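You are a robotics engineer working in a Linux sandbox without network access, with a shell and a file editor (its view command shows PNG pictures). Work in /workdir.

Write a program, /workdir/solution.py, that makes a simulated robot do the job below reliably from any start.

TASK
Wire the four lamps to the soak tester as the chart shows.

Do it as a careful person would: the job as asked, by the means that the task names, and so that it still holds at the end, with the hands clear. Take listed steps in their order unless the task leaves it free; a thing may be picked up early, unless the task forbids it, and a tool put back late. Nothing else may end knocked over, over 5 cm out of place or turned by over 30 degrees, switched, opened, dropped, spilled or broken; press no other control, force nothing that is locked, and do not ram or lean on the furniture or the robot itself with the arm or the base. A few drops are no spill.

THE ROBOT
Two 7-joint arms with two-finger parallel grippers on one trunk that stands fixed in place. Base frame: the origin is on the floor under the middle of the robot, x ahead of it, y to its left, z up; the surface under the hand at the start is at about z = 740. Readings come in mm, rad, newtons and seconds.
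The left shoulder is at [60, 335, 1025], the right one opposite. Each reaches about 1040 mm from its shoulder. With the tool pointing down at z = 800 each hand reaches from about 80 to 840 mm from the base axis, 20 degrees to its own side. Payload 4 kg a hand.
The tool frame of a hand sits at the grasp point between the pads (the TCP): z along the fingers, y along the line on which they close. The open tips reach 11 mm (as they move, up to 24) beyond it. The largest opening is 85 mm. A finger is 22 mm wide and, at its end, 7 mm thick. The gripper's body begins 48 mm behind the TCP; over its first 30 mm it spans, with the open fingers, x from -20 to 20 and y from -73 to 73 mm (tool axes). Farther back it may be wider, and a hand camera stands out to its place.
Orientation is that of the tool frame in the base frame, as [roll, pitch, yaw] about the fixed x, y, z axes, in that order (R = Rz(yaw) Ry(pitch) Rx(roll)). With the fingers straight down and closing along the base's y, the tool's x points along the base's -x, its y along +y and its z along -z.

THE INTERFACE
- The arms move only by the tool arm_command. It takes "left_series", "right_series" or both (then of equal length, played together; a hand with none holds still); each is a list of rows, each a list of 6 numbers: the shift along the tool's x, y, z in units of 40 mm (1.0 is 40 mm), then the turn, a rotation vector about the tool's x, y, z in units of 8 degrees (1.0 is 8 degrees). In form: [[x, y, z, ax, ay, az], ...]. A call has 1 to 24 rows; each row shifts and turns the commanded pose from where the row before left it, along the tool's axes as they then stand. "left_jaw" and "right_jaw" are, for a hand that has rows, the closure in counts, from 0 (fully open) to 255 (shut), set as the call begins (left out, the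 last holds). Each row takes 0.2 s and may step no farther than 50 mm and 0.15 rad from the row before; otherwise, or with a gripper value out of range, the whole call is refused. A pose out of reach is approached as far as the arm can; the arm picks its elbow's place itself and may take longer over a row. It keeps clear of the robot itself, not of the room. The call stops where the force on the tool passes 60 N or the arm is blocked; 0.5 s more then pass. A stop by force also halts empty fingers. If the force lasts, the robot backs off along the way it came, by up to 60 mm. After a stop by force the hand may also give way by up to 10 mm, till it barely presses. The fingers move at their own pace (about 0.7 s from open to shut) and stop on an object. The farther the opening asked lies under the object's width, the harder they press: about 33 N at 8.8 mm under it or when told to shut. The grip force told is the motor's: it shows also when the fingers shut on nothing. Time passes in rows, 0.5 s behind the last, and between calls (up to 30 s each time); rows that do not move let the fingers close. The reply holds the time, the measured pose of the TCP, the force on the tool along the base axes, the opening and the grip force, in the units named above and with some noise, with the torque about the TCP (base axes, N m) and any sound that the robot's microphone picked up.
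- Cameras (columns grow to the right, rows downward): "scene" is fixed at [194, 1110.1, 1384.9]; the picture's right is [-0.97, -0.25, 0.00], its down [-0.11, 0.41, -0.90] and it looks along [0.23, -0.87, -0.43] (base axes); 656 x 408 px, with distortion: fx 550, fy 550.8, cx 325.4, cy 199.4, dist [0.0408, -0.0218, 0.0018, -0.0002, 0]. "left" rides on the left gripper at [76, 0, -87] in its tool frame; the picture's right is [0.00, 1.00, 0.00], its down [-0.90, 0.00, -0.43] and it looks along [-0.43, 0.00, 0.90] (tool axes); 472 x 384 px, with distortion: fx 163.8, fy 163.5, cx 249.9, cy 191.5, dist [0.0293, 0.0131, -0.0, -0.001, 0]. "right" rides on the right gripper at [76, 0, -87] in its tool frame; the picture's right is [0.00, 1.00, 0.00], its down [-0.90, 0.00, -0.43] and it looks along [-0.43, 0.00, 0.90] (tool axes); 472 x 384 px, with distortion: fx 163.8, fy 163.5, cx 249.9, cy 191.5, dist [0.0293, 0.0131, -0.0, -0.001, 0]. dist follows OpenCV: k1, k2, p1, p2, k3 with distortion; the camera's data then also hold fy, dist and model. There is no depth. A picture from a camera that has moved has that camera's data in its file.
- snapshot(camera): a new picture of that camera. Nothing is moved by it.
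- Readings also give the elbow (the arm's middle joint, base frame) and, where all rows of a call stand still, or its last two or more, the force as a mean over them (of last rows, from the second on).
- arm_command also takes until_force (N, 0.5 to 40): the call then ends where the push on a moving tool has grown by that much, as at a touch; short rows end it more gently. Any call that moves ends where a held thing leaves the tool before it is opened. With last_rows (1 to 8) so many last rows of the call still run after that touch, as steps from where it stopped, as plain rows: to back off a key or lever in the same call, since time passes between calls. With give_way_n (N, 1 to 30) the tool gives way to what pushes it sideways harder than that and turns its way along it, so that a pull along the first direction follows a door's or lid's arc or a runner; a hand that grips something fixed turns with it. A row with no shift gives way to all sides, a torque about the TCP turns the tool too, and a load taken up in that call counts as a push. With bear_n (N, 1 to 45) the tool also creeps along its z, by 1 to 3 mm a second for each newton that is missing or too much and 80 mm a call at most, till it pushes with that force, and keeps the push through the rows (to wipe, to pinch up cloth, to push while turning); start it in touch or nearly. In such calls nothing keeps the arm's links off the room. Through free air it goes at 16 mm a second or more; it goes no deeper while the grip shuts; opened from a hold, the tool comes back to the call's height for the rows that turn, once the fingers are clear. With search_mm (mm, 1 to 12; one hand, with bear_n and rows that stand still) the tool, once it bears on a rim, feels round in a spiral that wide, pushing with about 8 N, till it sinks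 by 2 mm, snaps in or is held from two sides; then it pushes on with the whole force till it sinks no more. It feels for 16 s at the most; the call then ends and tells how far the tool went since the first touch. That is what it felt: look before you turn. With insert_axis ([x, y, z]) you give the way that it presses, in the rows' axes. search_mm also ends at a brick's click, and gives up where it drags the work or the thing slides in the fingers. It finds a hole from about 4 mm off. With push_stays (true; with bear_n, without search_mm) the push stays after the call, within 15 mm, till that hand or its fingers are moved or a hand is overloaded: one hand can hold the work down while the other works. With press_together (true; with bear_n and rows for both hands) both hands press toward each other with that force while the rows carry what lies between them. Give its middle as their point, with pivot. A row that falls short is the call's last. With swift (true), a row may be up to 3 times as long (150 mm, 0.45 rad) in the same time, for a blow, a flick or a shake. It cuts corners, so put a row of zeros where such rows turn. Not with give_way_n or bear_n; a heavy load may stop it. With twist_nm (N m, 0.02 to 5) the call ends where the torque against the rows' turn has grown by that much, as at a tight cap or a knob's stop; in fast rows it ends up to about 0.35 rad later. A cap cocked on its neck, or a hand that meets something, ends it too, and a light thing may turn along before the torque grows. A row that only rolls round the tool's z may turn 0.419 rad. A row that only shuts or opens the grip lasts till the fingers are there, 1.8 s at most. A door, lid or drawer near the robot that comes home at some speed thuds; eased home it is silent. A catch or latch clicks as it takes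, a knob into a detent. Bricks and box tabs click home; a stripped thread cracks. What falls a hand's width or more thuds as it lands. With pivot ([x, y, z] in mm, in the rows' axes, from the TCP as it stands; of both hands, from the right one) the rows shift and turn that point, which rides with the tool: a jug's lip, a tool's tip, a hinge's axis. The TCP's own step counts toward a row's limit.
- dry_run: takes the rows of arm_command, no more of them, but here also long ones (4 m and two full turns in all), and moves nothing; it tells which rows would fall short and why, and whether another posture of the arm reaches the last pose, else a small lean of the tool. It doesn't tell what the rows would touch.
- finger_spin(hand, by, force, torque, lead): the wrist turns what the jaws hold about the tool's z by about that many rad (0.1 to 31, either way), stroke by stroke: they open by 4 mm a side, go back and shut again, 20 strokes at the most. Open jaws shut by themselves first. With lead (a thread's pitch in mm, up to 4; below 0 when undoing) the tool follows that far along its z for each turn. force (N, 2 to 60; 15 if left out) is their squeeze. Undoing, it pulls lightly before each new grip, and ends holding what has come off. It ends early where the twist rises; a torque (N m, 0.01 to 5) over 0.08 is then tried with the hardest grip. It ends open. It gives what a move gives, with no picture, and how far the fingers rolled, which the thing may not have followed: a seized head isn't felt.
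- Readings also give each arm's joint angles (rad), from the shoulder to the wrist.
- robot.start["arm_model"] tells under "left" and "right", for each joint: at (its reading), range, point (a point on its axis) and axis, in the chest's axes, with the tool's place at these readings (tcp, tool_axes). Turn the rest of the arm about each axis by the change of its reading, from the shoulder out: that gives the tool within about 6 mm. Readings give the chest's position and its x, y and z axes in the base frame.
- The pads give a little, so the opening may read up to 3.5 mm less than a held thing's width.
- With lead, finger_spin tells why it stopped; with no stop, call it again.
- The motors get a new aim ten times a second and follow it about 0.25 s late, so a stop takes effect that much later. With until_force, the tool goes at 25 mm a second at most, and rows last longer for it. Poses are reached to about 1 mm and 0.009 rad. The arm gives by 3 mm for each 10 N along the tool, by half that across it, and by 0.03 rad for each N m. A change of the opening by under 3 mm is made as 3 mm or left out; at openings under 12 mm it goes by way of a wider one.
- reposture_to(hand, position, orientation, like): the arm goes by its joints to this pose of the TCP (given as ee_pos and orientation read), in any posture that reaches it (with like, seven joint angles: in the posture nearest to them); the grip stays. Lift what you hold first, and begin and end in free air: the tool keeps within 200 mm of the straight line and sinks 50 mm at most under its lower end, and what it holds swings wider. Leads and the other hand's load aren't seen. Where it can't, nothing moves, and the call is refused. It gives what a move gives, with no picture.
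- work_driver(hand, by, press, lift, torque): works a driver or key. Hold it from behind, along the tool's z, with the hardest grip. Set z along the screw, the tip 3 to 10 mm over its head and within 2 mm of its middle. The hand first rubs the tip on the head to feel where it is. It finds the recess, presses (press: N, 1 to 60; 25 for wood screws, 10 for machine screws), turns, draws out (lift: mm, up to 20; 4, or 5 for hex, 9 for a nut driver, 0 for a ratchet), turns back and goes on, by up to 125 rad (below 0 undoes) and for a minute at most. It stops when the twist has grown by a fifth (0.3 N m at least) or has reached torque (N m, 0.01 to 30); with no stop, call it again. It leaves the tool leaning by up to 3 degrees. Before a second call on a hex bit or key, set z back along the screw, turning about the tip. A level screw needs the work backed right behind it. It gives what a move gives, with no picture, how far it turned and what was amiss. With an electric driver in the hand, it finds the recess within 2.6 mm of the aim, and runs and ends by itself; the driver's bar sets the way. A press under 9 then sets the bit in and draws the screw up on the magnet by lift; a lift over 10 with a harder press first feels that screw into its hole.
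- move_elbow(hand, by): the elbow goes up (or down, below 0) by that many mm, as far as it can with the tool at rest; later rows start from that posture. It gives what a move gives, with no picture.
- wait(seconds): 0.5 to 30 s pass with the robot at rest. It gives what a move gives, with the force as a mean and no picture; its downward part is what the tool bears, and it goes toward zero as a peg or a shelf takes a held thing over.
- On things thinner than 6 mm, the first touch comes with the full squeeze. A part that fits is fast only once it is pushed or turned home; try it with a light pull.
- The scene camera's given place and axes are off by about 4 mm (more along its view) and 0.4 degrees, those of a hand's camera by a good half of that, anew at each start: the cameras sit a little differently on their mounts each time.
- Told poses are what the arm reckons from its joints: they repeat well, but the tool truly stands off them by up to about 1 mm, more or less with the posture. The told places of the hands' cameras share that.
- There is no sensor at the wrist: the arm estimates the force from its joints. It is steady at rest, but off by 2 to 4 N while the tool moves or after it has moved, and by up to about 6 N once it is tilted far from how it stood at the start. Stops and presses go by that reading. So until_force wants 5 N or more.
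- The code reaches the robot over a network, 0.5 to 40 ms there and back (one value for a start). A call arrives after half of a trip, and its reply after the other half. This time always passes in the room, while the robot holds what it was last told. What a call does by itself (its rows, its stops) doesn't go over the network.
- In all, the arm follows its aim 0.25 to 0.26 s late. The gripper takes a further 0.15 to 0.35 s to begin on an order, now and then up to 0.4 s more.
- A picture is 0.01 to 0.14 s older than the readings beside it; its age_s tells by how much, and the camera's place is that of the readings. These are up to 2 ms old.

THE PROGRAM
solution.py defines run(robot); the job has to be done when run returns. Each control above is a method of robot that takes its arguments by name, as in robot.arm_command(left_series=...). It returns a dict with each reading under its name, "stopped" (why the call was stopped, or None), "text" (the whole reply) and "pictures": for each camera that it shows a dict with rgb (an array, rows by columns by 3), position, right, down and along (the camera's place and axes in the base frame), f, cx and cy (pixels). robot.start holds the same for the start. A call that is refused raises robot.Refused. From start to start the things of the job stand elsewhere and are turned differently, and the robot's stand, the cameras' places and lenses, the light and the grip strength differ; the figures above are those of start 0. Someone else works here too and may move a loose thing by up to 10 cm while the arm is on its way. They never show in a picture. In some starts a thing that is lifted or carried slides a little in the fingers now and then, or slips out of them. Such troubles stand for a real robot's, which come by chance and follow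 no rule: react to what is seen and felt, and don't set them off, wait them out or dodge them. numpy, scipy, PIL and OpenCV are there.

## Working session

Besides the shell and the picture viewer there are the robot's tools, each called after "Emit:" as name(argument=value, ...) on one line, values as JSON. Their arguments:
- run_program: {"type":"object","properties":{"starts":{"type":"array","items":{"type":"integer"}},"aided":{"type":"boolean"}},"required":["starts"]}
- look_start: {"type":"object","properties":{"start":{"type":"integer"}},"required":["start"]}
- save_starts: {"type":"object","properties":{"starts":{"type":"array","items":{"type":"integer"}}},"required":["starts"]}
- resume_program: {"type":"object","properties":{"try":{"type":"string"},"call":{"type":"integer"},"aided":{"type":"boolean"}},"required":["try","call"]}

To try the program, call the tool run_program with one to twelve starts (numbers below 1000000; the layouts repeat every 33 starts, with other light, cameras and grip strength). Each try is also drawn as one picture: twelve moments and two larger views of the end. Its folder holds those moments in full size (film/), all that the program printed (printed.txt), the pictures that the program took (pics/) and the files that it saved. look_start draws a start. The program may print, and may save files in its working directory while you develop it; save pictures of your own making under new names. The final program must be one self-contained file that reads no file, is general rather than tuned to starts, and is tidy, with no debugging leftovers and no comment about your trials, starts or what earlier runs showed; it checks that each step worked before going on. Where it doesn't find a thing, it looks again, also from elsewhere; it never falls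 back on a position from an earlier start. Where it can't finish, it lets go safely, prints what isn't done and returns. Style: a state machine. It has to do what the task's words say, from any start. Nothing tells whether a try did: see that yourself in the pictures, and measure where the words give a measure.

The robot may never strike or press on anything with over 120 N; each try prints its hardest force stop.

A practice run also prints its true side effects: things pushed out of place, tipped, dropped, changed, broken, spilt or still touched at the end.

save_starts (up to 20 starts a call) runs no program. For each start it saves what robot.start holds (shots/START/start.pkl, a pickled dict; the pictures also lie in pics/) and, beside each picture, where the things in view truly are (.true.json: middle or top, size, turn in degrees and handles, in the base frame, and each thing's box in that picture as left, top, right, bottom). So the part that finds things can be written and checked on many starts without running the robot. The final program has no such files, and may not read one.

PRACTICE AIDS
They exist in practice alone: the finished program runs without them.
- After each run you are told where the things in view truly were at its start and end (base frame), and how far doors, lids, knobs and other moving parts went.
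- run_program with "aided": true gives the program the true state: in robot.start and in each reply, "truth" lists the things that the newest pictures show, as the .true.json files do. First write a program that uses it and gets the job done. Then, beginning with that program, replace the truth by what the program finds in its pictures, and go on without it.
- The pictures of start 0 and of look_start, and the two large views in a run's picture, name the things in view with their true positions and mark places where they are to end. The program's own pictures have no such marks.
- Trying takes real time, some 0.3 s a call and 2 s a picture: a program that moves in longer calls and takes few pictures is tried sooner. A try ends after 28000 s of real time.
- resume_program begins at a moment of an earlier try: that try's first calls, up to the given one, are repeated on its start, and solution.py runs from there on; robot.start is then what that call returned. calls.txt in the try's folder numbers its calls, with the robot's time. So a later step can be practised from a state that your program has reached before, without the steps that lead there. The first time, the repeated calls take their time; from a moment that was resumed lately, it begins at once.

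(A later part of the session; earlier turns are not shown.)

```bash
cd /workdir && cat src/f_main.py
```

```text
# ---------------------------------------------------------------- the job

class State(Enum):
    FIND_RIG = auto()
    MEASURE_RIG = auto()
    READ_CHART = auto()
    SURVEY = auto()
    INSPECT = auto()
    GRASP = auto()
    CARRY = auto()
    INSERT = auto()
    LET_GO = auto()
    LAY_DOWN = auto()
    CHECK = auto()
    DRAW_OUT = auto()
    SHAKE_OUT = auto()
    PRESS_HOME = auto()
    RECOVER = auto()
    FINISH = auto()
    DONE = auto()


class Wiring:
    """The state machine: each state is the method of its name, which returns the next state."""

    MOST_ROUNDS, MOST_TROUBLES, MOST_HOISTS = 100, 60, 8

    def __init__(self, robot):
        self.robot = robot
        self.arms = [Arm(robot, "left"), Arm(robot, "right")]
        self.rig = self.bench = None
        self.errand = None
        self.close_views = []     # of the errand's plug, the first from straight above
        self.held = None          # the pose of the plug in the tool frame
        self.tugged = set()       # the sockets whose plugs may have been pulled at since they went home
        self.rounds = 0

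    def run(self):
        state, troubles = State.FIND_RIG, 0
        while state is not State.DONE:
            try:
                state = getattr(self, state.name.lower())()
            except (Hindered, self.robot.Refused) as trouble:
                print(f"{state.name}: {trouble}")
                troubles += 1
                state = State.RECOVER if troubles < self.MOST_TROUBLES else State.FINISH

    # ------------------------------------------------------------ helpers

    def go_home(self):
        bench, arm = self.bench, self.arm
        path = [bench.lifted(arm.aim)]
        if arm.foresee(arm.joints, path + [bench.home(arm)]) is None or "out of reach" in arm.reply["text"]:
            path.append(tool_pose((400, arm.side * 120, path[0].p[2]), arm.side * arm.winding(arm.aim), 0))
        arm.move(*path, bench.home(arm))
        arm.reposture(bench.home_joints.setdefault(arm, arm.joints))

    def engage(self, arm):
        """Gives that arm the room over the bench."""
        if arm is not self.arm:
            self.go_home()
            self.arm.move(self.bench.rest(self.arm))
            self.arm = arm
            self.go_home()

    def take_stance(self, poses):
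        """Goes to the first of the poses that the arm can get to; tells whether there is one."""
        for pose in poses:
            if self.bench.passable(self.arm, self.arm.joints, [pose]):
                self.arm.move(pose)
                return True
        return False

    def look(self):
        arm = self.arm
        view = View(arm.picture(), arm.mount)
        if arm.white is not None:
            view.white = arm.white
        view.balance(self.rig.frame.outward(lattice(range(-320, -10, 12), range(-500, 501, 12), [0])))
        arm.white = view.white
        return view

    def look_for_leads(self, loose_only=True):
        view = self.look()
        view.sort_colours(self.rig.frame)
        for socket in self.bench.wired if loose_only else ():
            set_aside(view, self.bench.wanted[socket], self.rig.seat(socket))
        return view

    def find_loose(self, view, colours):
        """The plugs on the bench, no more of each colour than it has sockets left."""
        counts = {colour: len(self.bench.open_sockets(colour)) for colour in colours}
        return [plug for colour, count in counts.items() if count
                for plug in find_plugs(view, self.rig, colour)[:count] if plug.misfit < 2 * GOOD_FIT]

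    def look_at_plug(self, plug, offsets, heading):
        """A view of the plug from the first of the level offsets that the camera can get to, or None."""
        stances = []
        for offset, facing in itertools.product(offsets, (heading, 0, self.arm.side * np.pi / 2, np.pi)):
            ahead = -offset @ (np.cos(facing), np.sin(facing), 0)
            pose = tool_pose(plug.pose.p + offset, facing, (10 + max(ahead, 0) / 10) * DEG)
            pose = self.bench.lifted(pose.shifted(-pose.R @ CAMERA_PLACE * (1, 1, 0)))
            if ahead > -30 and self.rig.frame.inward(pose.p)[0] < 80:
                stances.append(pose)
        return self.look_for_leads() if self.take_stance(stances) else None

    def examine(self, socket):
        """Looks from near by whether the socket has its plug, and gives the view."""
        bench, arm, seat = self.bench, self.arm, self.rig.seat(socket)
        y = arm.side * self.rig.places[socket][1]
        self.take_stance(bench.stance(arm, x, y + aside, SAFE_HEIGHT, heading, 15)
                         for x, aside, heading in itertools.product((-50, -110), (0, 80, -80), (0, 25)))
        view = self.look_for_leads(loose_only=False)
        plug = fit_plug([view], bench.wanted[socket], seat, LENGTHWISE)
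        ahead, aside, _ = seat.inward(plug.pose.p)
        bench.wired.pop(socket, None)
        if plug.misfit < 1.5 * GOOD_FIT and abs(aside) < 3.5 and -PIN_LENGTH < ahead < 4:
            bench.wired[socket] = -ahead
        return view

    def hover(self, height):
        """Brings the open fingers that high over where they are to grip."""
        over = self.errand.grasp.shifted(height * UP)
        self.arm.move(self.bench.lifted(over), over, opening=self.errand.grip.opening)

    def take_hold(self):
        """Lowers the fingers gently round the errand's plug, and shuts them."""
        arm, plug, grip, grasp = self.arm, self.errand.plug, self.errand.grip, self.errand.grasp
        if arm.press(grasp, 8, step=4.5) and arm.pose.p[2] > grasp.p[2] + 5:
            raise Hindered(f"the fingers met something beside the {plug.colour} plug")
        arm.set_opening(0)
        if not grip.gaps[0] < arm.gap < grip.gaps[1]:
            raise Hindered(f"the fingers shut to {arm.gap:.0f} mm on the {plug.colour} plug")
        self.held = Pose(arm.pose.inward(plug.pose.p) * (1, 0, 1), grip.tool.R.T)

    def retake(self, socket, arm):
        """Takes hold of the plug in that socket; tells whether it is there and can be got at."""
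        self.engage(arm)
        view = self.examine(socket)
        self.errand = self.bench.retaking(socket, view, arm) if socket in self.bench.wired else None
        if self.errand:
            self.hover(40)
            self.take_hold()
        return self.errand is not None

    def lift_lead(self, path):
        """Follows the path with the held lead; if that catches, goes straight to the path's end."""
        arm, self.tugged = self.arm, set(self.bench.wired)
        if not arm.follow([self.bench.lifted(arm.aim)] + path, 25, 0):
            arm.move(self.bench.lifted(arm.aim), path[-1], step=25)

    def release(self):
        """Opens the hand, lowering what it still holds to the bench first."""
        arm, held, self.held = self.arm, self.held, None
        if held is not None and arm.gap > 2:
            room = min(-110 - self.rig.frame.inward(arm.pose.p)[0], 0)
            arm.follow([arm.aim.shifted(room * self.rig.frame.R[:, 0])], 15, 0)
            arm.press(arm.aim.at_height(self.rig.bench + TIP_REACH + 8), 8, step=4.5)
        arm.set_opening(self.errand.grip.opening)

    def before_socket(self, distance, rise=0.0):
        """The tool's pose with the held plug that far from being home."""
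        return self.errand.goal @ Pose((-distance, 0, rise)) @ self.held.inverse()

    # ------------------------------------------------------------ states

    def find_rig(self):
        pictures = list(self.robot.start["pictures"].values())
        for lean in (10, 20, 0):
            views = [View(picture) for picture in pictures]
            for view in views:
                view.balance(lattice(range(400, 540, 10), range(-300, 301, 20), [BENCH_HEIGHT]))
            frame = locate_rig(views)
            if frame is not None:
                self.rig = Rig(frame)
                self.bench = Bench(self.rig, self.arms)
                return State.MEASURE_RIG
            for arm in self.arms:
                arm.move(tool_pose((430, arm.side * 180, 1060), 0, lean * DEG))
            pictures = [self.robot.snapshot(camera=arm.name)["pictures"][arm.name] for arm in self.arms]
        print("The tester and the lamps were not found.")
        return State.FINISH

    def measure_rig(self):
        bench, looks = self.bench, []
        bench.other(self.arm).move(bench.rest(bench.other(self.arm)))
        for stances in (((-85, 10, 150, 0, 34), (-60, 130, 140, 40, 20), (-40, 250, 150, 10, 30), (-45, 350, 145, 30, 28)),
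                        ((-45, -20, 145, 10, 28), (-45, 180, 145, 5, 28), (-30, 310, 145, 15, 25))):
            for arm in (self.arm, bench.other(self.arm)):
                self.engage(arm)
                self.go_home()
                for stance in stances:
                    if self.take_stance([bench.stance(arm, *stance)]):
                        looks.append((arm, self.look()))
                        self.rig.measure(looks, 10 if len(self.rig.sightings) > 3 else 22)
            if self.rig.times_seen().min() >= 2:
                return State.READ_CHART
        if self.rig.times_seen().sum() >= 12:
            return State.READ_CHART
        print("The sockets were not found.")
        return State.FINISH

    def read_chart(self):
        for stance in ((50, 20, 330, 0, 54), (20, 20, 320, 0, 58), (60, -20, 350, 10, 50)):
            self.go_home()
            self.take_stance([self.bench.stance(self.arm, *stance)])
            chart = read_chart(self.look_for_leads(), self.rig)
            if chart:
                self.bench.wanted = {socket: colour for colour, sockets in chart.items() for socket in sockets}
                return State.SURVEY
        print("The chart could not be read.")
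        return State.FINISH

    def survey(self):
        """Looks over the bench and decides which lead to work on, and how."""
        bench = self.bench
        self.go_home()
        if "pop" in self.arm.sounds:
            return State.CHECK
        self.rounds += 1
        if self.rounds > self.MOST_ROUNDS:
            return State.FINISH
        bench.loose, bench.overview = [], None
        stuck, errands = [colour for colour in HUES if bench.open_sockets(colour)], []
        if not stuck:
            return State.PRESS_HOME if self.tugged else State.FINISH
        for x, y in ((-185, 0), (-185, -150), (-185, 280), (-110, 0)):
            if stuck and (self.take_stance([bench.stance(self.arm, x, y, 270, 0, 10)]) or not bench.overview):
                view = self.look_for_leads()
                bench.overview = bench.overview or view
                found = [plug for plug in self.find_loose(view, stuck) if plug.misfit < GOOD_FIT]
                bench.note(found)
                errands += filter(None, (bench.choose([plug for plug in found if plug.colour == colour], view, self.arm)
                                         for colour in stuck))
                stuck = [colour for colour in stuck if all(errand.plug.colour != colour for errand in errands)]
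        errand = min(errands, key=bench.precedence, default=None)
        if errand:
            # A lead that lies all loose may yet be uncovered when the others get their first ends in.
            stuck = [colour for colour in stuck if bench.hoisted.count(colour) < 3
                     and (bench.anchors(colour) or bench.anchors(errand.plug.colour))]
        if not stuck:
            self.errand = errand
            return State.INSPECT
        colour = min(stuck, key=bench.hoisted.count)
        if bench.hoisted.count(colour) >= self.MOST_HOISTS:
            return State.FINISH
        bench.hoisted.append(colour)
        return State.DRAW_OUT if bench.anchors(colour) else State.SHAKE_OUT

    def inspect(self):
        """Looks at the chosen plug from above and from the side, and chooses the grip anew."""
        bench, chosen = self.bench, self.errand.plug
        self.engage(self.errand.arm)
        heading = self.arm.side * self.arm.winding(self.errand.grasp)
        above = self.look_at_plug(chosen, [np.zeros(3)], heading) or self.look_for_leads()
        found = [plug for plug in self.find_loose(above, HUES) if plug.misfit < max(GOOD_FIT, 1.2 * chosen.misfit)]
        again = [plug for plug in found if plug.is_near(chosen, 35)]
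        if not again:
            raise Hindered(f"the {chosen.colour} plug is not where it was seen")
        plug = min(again, key=lambda plug: np.linalg.norm(plug.pose.p - chosen.pose.p))
        bench.note(found)
        bench.loose.remove(plug)
        middle = self.rig.frame.outward((-200, 0, 0))
        sides = sorted(np.outer((180, -180), plug.pose.R[:, 1]), key=lambda side: side @ (plug.pose.p - middle))
        self.close_views = [view for view in (above, self.look_at_plug(plug, sides, heading)) if view]
        if len(self.close_views) > 1:
            plug = locate_plug(self.close_views, self.rig, plug, (0, 10, 20, 30))
        errand = bench.choose([plug], above, self.arm)
        if errand is None:
            raise Hindered(f"there is no way to take the {plug.colour} plug")
        self.errand = errand
        return State.GRASP

    def grasp(self):
        errand = self.errand
        arm, grip, colour = errand.arm, errand.grip, errand.plug.colour
        self.engage(arm)
        tight = clearance(errand.plug.pose.outward(grip.hand), self.rig.boxes()) < 15
        self.hover(95 if tight else 60)
        view = self.look_for_leads()
        seen = fit_plug([view], colour, errand.plug.pose, LYING_FLAT)
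        if seen.misfit > 2 * GOOD_FIT or not seen.is_near(errand.plug, 7):
            raise Hindered(f"the {colour} plug is not where it was seen")
        errand.plug = locate_plug(self.close_views + [view], self.rig, errand.plug)
        if not tight:
            arm.move(errand.grasp.shifted(22 * UP), step=20)
        self.take_hold()
        return State.CARRY

    def carry(self):
        bench, errand, arm = self.bench, self.errand, self.arm
        self.tugged = set(bench.wired)
        nose = lattice(np.arange(errand.grip.along + 10, 31, 2), (-5, 0, 5), [3])
        if cable_cover(self.close_views[0], errand.plug, nose) > 0.02:
            # A cable over the plug's nose would be taken along: slip out from under it first.
            backward = -errand.plug.pose.R[:, 0] * (1, 1, 0)
            arm.move(arm.aim.shifted(2 * UP + (32 - errand.grip.along) * backward), step=8)
        if errand.socket is None:
            return State.LAY_DOWN
        height = SAFE_HEIGHT if errand.socket < len(PORT_Y) else 210
        path = [bench.lifted(arm.aim, height), bench.lifted(self.before_socket(60), height)]
        if not bench.passable(arm, arm.joints, path):
            path = [bench.lifted(arm.aim), bench.lifted(self.before_socket(60))]
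        arm.move(*path, self.before_socket(30), step=25)
        return State.INSERT

    def insert(self):
        arm, colour = self.arm, self.errand.plug.colour
        for attempt, rise in enumerate((0, 3.5, -3.5)):
            view = self.look_for_leads(loose_only=False)
            view.last_row = view.rgb.shape[0]
            expected = arm.pose @ self.held
            from_behind = expected.inward(view.pose.p)[0] < 0
            seen = fit_plug([view], colour, expected, UP_OR_DOWN if from_behind else LENGTHWISE)
            ahead, _, above = expected.inward(seen.pose.p)
            if seen.misfit > 2 * GOOD_FIT or max(abs(ahead), abs(above)) > 7 or not 11 < arm.gap < 15:
                raise Hindered(f"the {colour} plug has slid in the fingers")
            rise -= above * (abs(above) > 2)
            arm.move(self.before_socket(PIN_LENGTH + 7, rise), step=8)
            snaps = arm.sounds.count("snap")
            arm.press(self.before_socket(2, rise), 12)
            arm.press(self.before_socket(-13, rise), 25)
            if arm.sounds.count("snap") > snaps:
                return State.LET_GO
            arm.move(self.before_socket(30, rise), self.before_socket(30), step=8)
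        raise Hindered(f"the {colour} plug did not go into {self.rig.name(self.errand.socket)}")

    def let_go(self):
        arm, errand, self.held = self.arm, self.errand, None
        arm.follow([Pose(arm.pose.p, arm.aim.R)], 8, 0)
        arm.set_opening(errand.grip.opening)
        clear = arm.aim @ Pose((0, 0, -60))
        arm.move(clear, self.bench.lifted(clear.shifted(-20 * errand.goal.R[:, 0])), step=20)
        self.examine(errand.socket)
        self.tugged.discard(errand.socket)
        if self.bench.wired.get(errand.socket, np.inf) > HOME_LEEWAY:
            self.tugged.add(errand.socket)
            raise Hindered(f"the {errand.plug.colour} plug is not home in {self.rig.name(errand.socket)}")
        self.errand = None
        return State.SURVEY

    def lay_down(self):
        bench, arm, errand = self.bench, self.arm, self.errand
        over = [bench.lifted(pose, SAFE_HEIGHT if errand.twist > 60 * DEG else 110) for pose in (arm.aim, errand.arrival)]
        arm.move(*over, errand.arrival.shifted(30 * UP), step=18)
        arm.press(errand.arrival, 8)
        arm.set_opening(errand.grip.opening)
        bench.tried.append(errand)
        self.held = self.errand = None
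        return State.SURVEY

    def check(self):
        """Looks at every socket from near by."""
        for arm in (self.arm, self.bench.other(self.arm)):
            self.engage(arm)
            arm.sounds = ""
            for socket in self.rig.sockets_on(arm.side):
                self.examine(socket)
        return State.SURVEY

    def draw_out(self):
        """Frees a plug that is buried or out of sight, by lifting its whole lead at the end that is in."""
        bench, colour = self.bench, self.bench.hoisted[-1]
        (socket,), (wanting,) = bench.anchors(colour), bench.open_sockets(colour)
        self.engage(self.arm if wanting in self.rig.sockets_on(self.arm.side) else bench.other(self.arm))
        self.examine(wanting)
        if wanting in bench.wired:
            self.tugged.add(wanting)
            return State.SURVEY
        for arm in (self.arm, bench.other(self.arm)):
            path = bench.hoist(colour, arm, self.rig.socket(socket).outward((-90, 0, 0)))
            if path and self.retake(socket, arm):
                del bench.wired[socket]
                arm.move(self.before_socket(45), step=8)
                arm.sounds = ""
                self.lift_lead(path)
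                arm.move(self.before_socket(30), step=25)
                return State.INSERT
        raise Hindered(f"the {colour} lead could not be drawn out")

    def shake_out(self):
        """Frees the plugs of a lead that lies all loose, by lifting it at its cable."""
        bench, colour = self.bench, self.bench.hoisted[-1]
        errand = self.errand = bench.cable_hold(colour, bench.overview)
        if errand:
            self.engage(errand.arm)
            above = self.look_at_plug(errand.plug, [np.zeros(3)], 0) or self.look_for_leads()
            errand = bench.cable_hold(colour, above, errand.plug)
        path = errand and bench.hoist(colour, errand.arm, errand.goal.p, 0.75)
        if not path:
            raise Hindered(f"there is no way to take the {colour} lead")
        self.errand = errand
        self.engage(errand.arm)
        self.hover(40)
        self.take_hold()
        self.lift_lead(path)
        return State.LAY_DOWN

    def press_home(self):
        """Pushes a plug in once more: a lead that was dragged across its own may have drawn it out a little."""
        arm, socket = next((arm, socket) for arm in (self.arm, self.bench.other(self.arm))
                           for socket in self.rig.sockets_on(arm.side) if socket in self.tugged)
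        self.tugged.remove(socket)
        if not self.retake(socket, arm):
            return State.SURVEY
        arm.press(self.before_socket(-25), 20)
        return State.LET_GO

    def recover(self):
        bench, errand = self.bench, self.errand
        if bench is None:
            return State.FINISH
        if errand is not None:
            if self.held is not None and errand.socket is not None and self.arm.gap > 2:
                self.errand = bench.shift(errand, bench.better_places(errand.plug)) or errand
                if self.errand.socket is None:
                    return State.LAY_DOWN
            bench.tried.append(errand)
            self.release()
            self.errand = None
        return State.SURVEY if bench.wanted else State.MEASURE_RIG

    def finish(self):
        if self.bench is None or not self.bench.wanted:
            print("Not done: no lead is wired.")
            return State.DONE
        with suppress(Hindered, self.robot.Refused):
            if self.errand is not None:
                self.release()
            self.go_home()
        for socket, colour in sorted(self.bench.wanted.items()):
            if self.bench.wired.get(socket, np.inf) > HOME_LEEWAY:
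                print(f"Not done: the {colour} lead is not home in {self.rig.name(socket)}.")
        return State.DONE


def run(robot):
    Wiring(robot).run()
```

```bash
cd /workdir && cat src/e_plan.py
```

```text
# ---------------------------------------------------------------- planning

@dataclass(eq=False)
class Grip:
    """A way to hold a plug."""

    tool: Pose        # in the plug's frame
    opening: float
    gaps: tuple       # the least and the greatest gap that show a good hold
    plugs_in: bool    # whether the plug can be pushed home like this, or only laid elsewhere
    cost: float

    @cached_property
    def hand(self):
        """Points on the open hand, in the plug's frame."""
        half = self.opening / 2
        # Sections along the tool's z: the half width in x, and from where to where they span in y.
        sections = np.array([(TIP_REACH, 11, half, half + 7), (18, 11, half, half + 14), (-2, 13, half, half + 24),
                             (-23, 15, half, half + 33), (-48, 19, 0, half / 2 + 53), (-78, 20, 0, 71),
                             (-96, 35, 0, 38), (-150, 40, 0, 40)])
        between = np.linspace(sections[:-1], sections[1:], 5).reshape(-1, 4)
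        points = [lattice(np.linspace(-x, x, 5), np.outer((-1, 1), np.linspace(inner, outer, 5)).ravel(), [z])
                  for z, x, inner, outer in between]
        return self.tool.outward(np.vstack(points + [lattice(np.linspace(-55, 100, 12), (-20, 0, 20), (-80, -110))]))

    @property
    def along(self):
        """How far ahead of the plug's middle the finger tips are."""
        return self.tool.outward((0, 0, TIP_REACH))[0]

    def clutter(self, view, plug):
        """A cost for the cables that lie across the grip, between the fingers and under them."""
        def covered(inner, outer, height):
            across = np.linspace(inner, outer, 4)
            points = self.tool.outward(lattice(range(-12, 13, 2), np.r_[-across, across], [TIP_REACH - 2]))
            return cable_cover(view, plug, np.c_[points[:, :2], np.full(len(points), height)])

        half = self.opening / 2
        passes_over = self.hand[:, 2].min() + BODY_HALF_WIDTH > 3
        return (40 * covered(0, half - 6, BODY_HALF_WIDTH)
                + (8 if passes_over else 25) * (covered(half - 5, half, -2) + covered(half, half + 9, -3)))


def astride(along, lean, rise):
    """The tool in a plug's frame: its tips `along` ahead of the middle and `rise` over the underside."""
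    height = rise - BODY_HALF_WIDTH + TIP_REACH * np.cos(lean) + FINGER_HALF_WIDTH * abs(np.sin(lean))
    return tool_pose((along - TIP_REACH * np.sin(lean), 0, height), 0, lean)


def both_ways(grips):
    """The grips, and the same with the hand turned half round."""
    half_turn = Pose(R=turn(UP * np.pi))
    return grips + [replace(grip, tool=grip.tool @ half_turn, cost=grip.cost + 2) for grip in grips]


def plug_grips():
    grips = [Grip(astride(along, lean * DEG, rise), 23, (11, 15), along < 0, cost)
             for along, lean, rise, cost in ((-3, 12, 1.5, 0.0), (-3, 22, 1.5, 0.5), (-3, 32, 1.2, 1.0),
                                             (-3, 7, 4.5, 1.5), (-10, 12, 1.5, 1.5),
                                             (9, 10, 1.5, 1.0), (3, -20, 1.5, 1.0))]
    for heading in (-90 * DEG, 90 * DEG):
        # By the two ends of the body: the finger tips pass just over the pin and the sleeve.
        tool = tool_pose((0, 0, 0), heading, 30 * DEG) @ Pose((0, 0, -TIP_REACH - 3.8))
        grips.append(Grip(tool, 42, (27, 40), False, 3.0))
    return both_ways(grips)


@dataclass(eq=False)
class Errand:
    """One plug's way into a socket or, without a socket, to a better place on the bench."""

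    plug: Plug
    arm: Arm
    grip: Grip
    goal: Pose
    socket: int = None
    cost: float = 0.0

    @property
    def grasp(self):
        return self.plug.pose @ self.grip.tool

    @property
    def arrival(self):
        return self.goal @ self.grip.tool

    @property
    def twist(self):
        return abs(self.arm.winding(self.arrival) - self.arm.winding(self.grasp))


class Bench:
    """What is known of the work, and the choice of what to do next."""

    def __init__(self, rig, arms):
        self.rig, self.arms = rig, arms
        self.grips = plug_grips()
        self.cable_grips = both_ways([Grip(astride(0, 0, -0.5), 23, (1.5, 6), False, 0.0)])
        self.home_joints = {}
        self.wanted = {}       # socket: colour, from the chart
        self.wired = {}        # socket: how far its plug was last seen to stand out
        self.loose = []
        self.overview = None
        self.tried = []        # the errands that did not fill a socket
        self.hoisted = []      # the colours of the leads that were lifted and laid out anew

    def stance(self, arm, x, y, z, heading, lean):
        """A pose in the rig frame, given for the left arm and mirrored for the right; angles in degrees."""
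        return self.rig.frame @ tool_pose((x, arm.side * y, z), arm.side * heading * DEG, lean * DEG)

    def home(self, arm):
        return self.stance(arm, -185, 70, 270, 0, 14)

    def rest(self, arm):
        beside = self.stance(arm, -200, 510, 260, 50, 0)
        return Pose((400, *beside.p[1:]), beside.R)

    def lifted(self, pose, height=SAFE_HEIGHT):
        return pose.at_height(max(pose.p[2], self.rig.bench + height))

    def other(self, arm):
        return self.arms[arm is self.arms[0]]

    def open_sockets(self, colour):
        """The sockets that a lead has yet to go into, its port first."""
        return [socket for socket in sorted(self.wanted.keys() - self.wired) if self.wanted[socket] == colour]

    def anchors(self, colour):
        """The sockets that a lead is in."""
        return [socket for socket in self.wired if self.wanted[socket] == colour]

    def note(self, plugs):
        """Takes newly seen plugs into the list of the loose ones."""
        self.loose = plugs + [old for old in self.loose if not any(old.is_near(new, 35) for new in plugs)]

    def seated(self, socket):
        return Plug(self.wanted[socket], self.rig.seat(socket) @ Pose((-self.wired[socket], 0, 0)), 0.0)

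    def passable(self, arm, joints, path):
        """Whether the arm can follow the path and get home, over the bench and clear of the resting arm."""
        foreseen = arm.foresee(joints, path + [self.home(arm)])
        if foreseen is None:
            return False
        resting = self.rest(self.other(arm)).outward(lattice([20], [0], range(-310, 1, 60)))
        return (np.abs(self.rig.frame.inward(foreseen[1])[:, 1]).max() < BENCH_HALF_WIDTH - 70
                and np.linalg.norm(foreseen[1][:, None] - resting, axis=2).min() > 150)

    def has_room(self, errand):
        """Whether the hand fits between the boxes and the other plugs at both ends of the errand."""
        plugs = [plug for plug in [*self.loose, *map(self.seated, self.wired)] if not plug.is_near(errand.plug, 11)]
        hand = np.vstack([pose.outward(errand.grip.hand) for pose in (errand.plug.pose, errand.goal)])
        return (hand[:, 2].min() > self.rig.bench - 3 and clearance(hand, self.rig.boxes()) > 3
                and clearance(hand, [plug.box for plug in plugs]) > 1.5)

    def feasible(self, errand):
        return self.has_room(errand) and self.passable(errand.arm, self.home_joints[errand.arm], [
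            self.lifted(errand.grasp), errand.grasp, self.lifted(errand.grasp),
            self.lifted(errand.arrival), errand.arrival])

    def deliveries(self, plug, grips):
        """The ways of putting that plug straight into its lead's next socket."""
        socket = self.open_sockets(plug.colour)[0]
        return [Errand(plug, arm, grip, self.rig.seat(socket), socket)
                for arm, grip in itertools.product(self.arms, grips) if grip.plugs_in]

    def better_places(self, plug):
        """Free places for the plug, the best first: out of the wired leads' way, and within reach."""
        frame, view = self.rig.frame, self.overview
        here = frame.inverse() @ plug.pose
        anchor = here.outward((-130, 0, 0))
        others = [frame.inward(other.pose.p) for other in self.loose if not other.is_near(plug, 8)]
        tethers = self.rig.places[self.anchors(plug.colour)]
        leads = sum(tint * (0.3 if colour == plug.colour else 1.0) for colour, tint in view.tints.items())
        patch = lattice(range(-45, 41, 4), range(-32, 33, 4), [0])
        places = []
        for spot in lattice(range(-255, -104, 30), range(-270, 271, 30), [BODY_HALF_WIDTH]):
            way, pull = np.linalg.norm(spot - here.p), spot - anchor
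            if way < 45 or np.linalg.norm(pull) < 110 or any(np.linalg.norm(spot - end) > LEAD_SPAN for end in tethers):
                continue
            swing = wrap(np.arctan2(pull[1], pull[0]) - here.heading)
            place = frame @ level_pose(spot, here.heading + swing / 2)
            trail = np.linspace(anchor, spot, 20)
            crowding = sum(3 * ramp(np.linalg.norm(spot - other), 75, 40)
                           + ramp(np.linalg.norm(trail - other, axis=1).min(), 50, 20) for other in others)
            places.append((way / 250 + abs(spot[1]) / 300 + abs(swing) / 3 + abs(spot[0] + 195) / 100
                           + crowding + 30 * view.sample(leads, place.outward(patch)).mean(), place))
        reachable = (place for _, place in sorted(places, key=lambda entry: entry[0])[:60]
                     if any(errand.twist < np.pi and self.feasible(errand)
                            for errand in self.deliveries(replace(plug, pose=place), self.grips[:1])))
        return list(itertools.islice(reachable, 10))

    def precedence(self, errand):
        """Sets the order of the leads.

        Wired leads come to lie over the loose plugs, most of all before the tester.  So the nearest
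        go first, and every lead gets one end in before any gets the second.
        """
        x, y, _ = self.rig.frame.inward(errand.plug.pose.p)
        return len(self.anchors(errand.plug.colour)), np.hypot(x, y / 4) / 12 + errand.cost

    def options(self, plug, view):
        """The errands for that plug that are less trouble than lifting its lead and laying it out anew."""
        x, y, _ = self.rig.frame.inward(plug.pose.p)
        ends_in = [len(self.anchors(colour)) for colour in HUES]
        limit = (5 if self.anchors(plug.colour) else 8) + 2 * ends_in.count(2) + 3 * self.hoisted.count(plug.colour)
        would_be_buried = self.anchors(plug.colour) and 0 in ends_in and x > -110 and abs(y) < 140
        tried = [errand.grip for errand in self.tried if errand.plug.is_near(plug, 30)]
        doubt = 3 * len(tried) + 100 * max(plug.misfit - GOOD_FIT / 2, 0) + (6 if would_be_buried else 0)
        trouble = {grip: doubt + grip.cost + grip.clutter(view, plug) + tried.count(grip) for grip in self.grips}
        options = [replace(errand, cost=trouble[errand.grip] + 3.5 * (errand.twist > 190 * DEG))
                   for errand in self.deliveries(plug, self.grips)]
        options += [Errand(plug, arm, grip, plug.pose, cost=trouble[grip] + 3)
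                    for arm, grip in itertools.product(self.arms, self.grips)]
        return [replace(errand, cost=errand.cost - x / 25) for errand in options if errand.cost < limit]

    def shift(self, errand, places):
        """The errand changed so as to end at the first of the places that will do, or None."""
        shifts = (replace(errand, goal=place, socket=None) for place in places)
        return next((shift for shift in shifts if shift.twist < np.pi and self.feasible(shift)), None)

    def choose(self, plugs, view, arm):
        """The most promising errand for one of the plugs, by that arm if it is all the same; or None."""
        options = [option for plug in plugs for option in self.options(plug, view)]
        places = lru_cache()(self.better_places)
        for errand in sorted(options, key=lambda errand: errand.cost + 0.3 * (errand.arm is not arm)):
            if self.feasible(errand):
                chosen = self.shift(errand, places(errand.plug)) if errand.socket is None else errand
                if chosen:
                    return chosen
        return None

    def retaking(self, socket, view, arm):
        """The best way for that arm to take the plug in that socket, or None."""
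        plug = self.seated(socket)
        errands = [Errand(plug, arm, grip, self.rig.seat(socket), socket) for grip in self.grips
                   if grip.plugs_in and grip.tool.R[1, 1] > 0]
        errands.sort(key=lambda errand: errand.grip.cost + errand.grip.clutter(view, plug))
        return next(filter(self.feasible, errands), None)

    def cable_hold(self, colour, view, near=None):
        """The best way to take that colour's lead by its cable and lay it down in mid bench, or None."""
        plugs = [plug.pose.p for plug in find_plugs(self.overview, self.rig, colour)[:1]]

        def cost(errand):
            stretch = errand.plug
            return (30 * stretch.misfit + 3 * sum(tried.plug.is_near(stretch, 40) for tried in self.tried)
                    + sum(abs(np.linalg.norm(stretch.pose.p - plug) - 220) / 100 for plug in plugs)
                    + (errand.arm.side * stretch.pose.p[1] < 0) + errand.twist / 3)

        middle = self.rig.frame.outward((-190, 0, BODY_HALF_WIDTH))
        errands = [Errand(stretch, arm, grip, level_pose(middle, grip.tool.heading + np.pi))
                   for stretch in find_stretches(view, self.rig, colour) if near is None or stretch.is_near(near, 60)
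                   for arm, grip in itertools.product(self.arms, self.cable_grips)]
        return next(filter(self.feasible, sorted(errands, key=cost)), None)

    def hoist(self, colour, arm, end, length=1.0):
        """The tool's way up till a lead hangs free, and down to `end` while the lead is laid out sideways; or None.

        `length` is the share of the lead that hangs from the hand.
        """
        view, frame = self.overview, self.rig.frame
        end = frame.inward(end) * (1, 1, 0)
        leads = sum(tint for name, tint in view.tints.items() if name != colour)
        others = [frame.inward(plug.pose.p) for plug in self.loose if plug.colour != colour]
        patch = lattice(range(-60, 61, 4), range(-60, 61, 4), [0])

        def crowding(spot):
            trail = np.linspace(np.minimum(end, (-150, np.inf, 0)), spot, 20)
            return (abs(spot[0] + 200) / 100 - min(abs(spot[1]), 300) / 100 + 2 * (arm.side * spot[1] < 0)
                    + 50 * view.sample(leads, frame.outward(spot + patch)).mean()
                    + sum(ramp(np.linalg.norm(trail - other, axis=1).min(), 50, 20) for other in others))

        spots = [np.array([x, end[1] + side * np.sqrt((length * span) ** 2 - (x - end[0]) ** 2), 0])
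                 for x, span, side in itertools.product(range(-240, -119, 40), (380, 310), (1, -1))]
        for spot in sorted((spot for spot in spots if abs(spot[1]) < 440), key=crowding):
            stages = np.array([(0.4, 450), (1, 680), (1, 540), (0.5, 440), (0.15, 280), (0, 0)]) * (1, length)
            path = [frame @ tool_pose(end + share * (spot - end), 0, (height - 80) / 6.5 * DEG).at_height(height)
                    for share, height in np.maximum(stages, (0, SAFE_HEIGHT))]
            if self.passable(arm, self.home_joints[arm], path):
                return path
        return None
```

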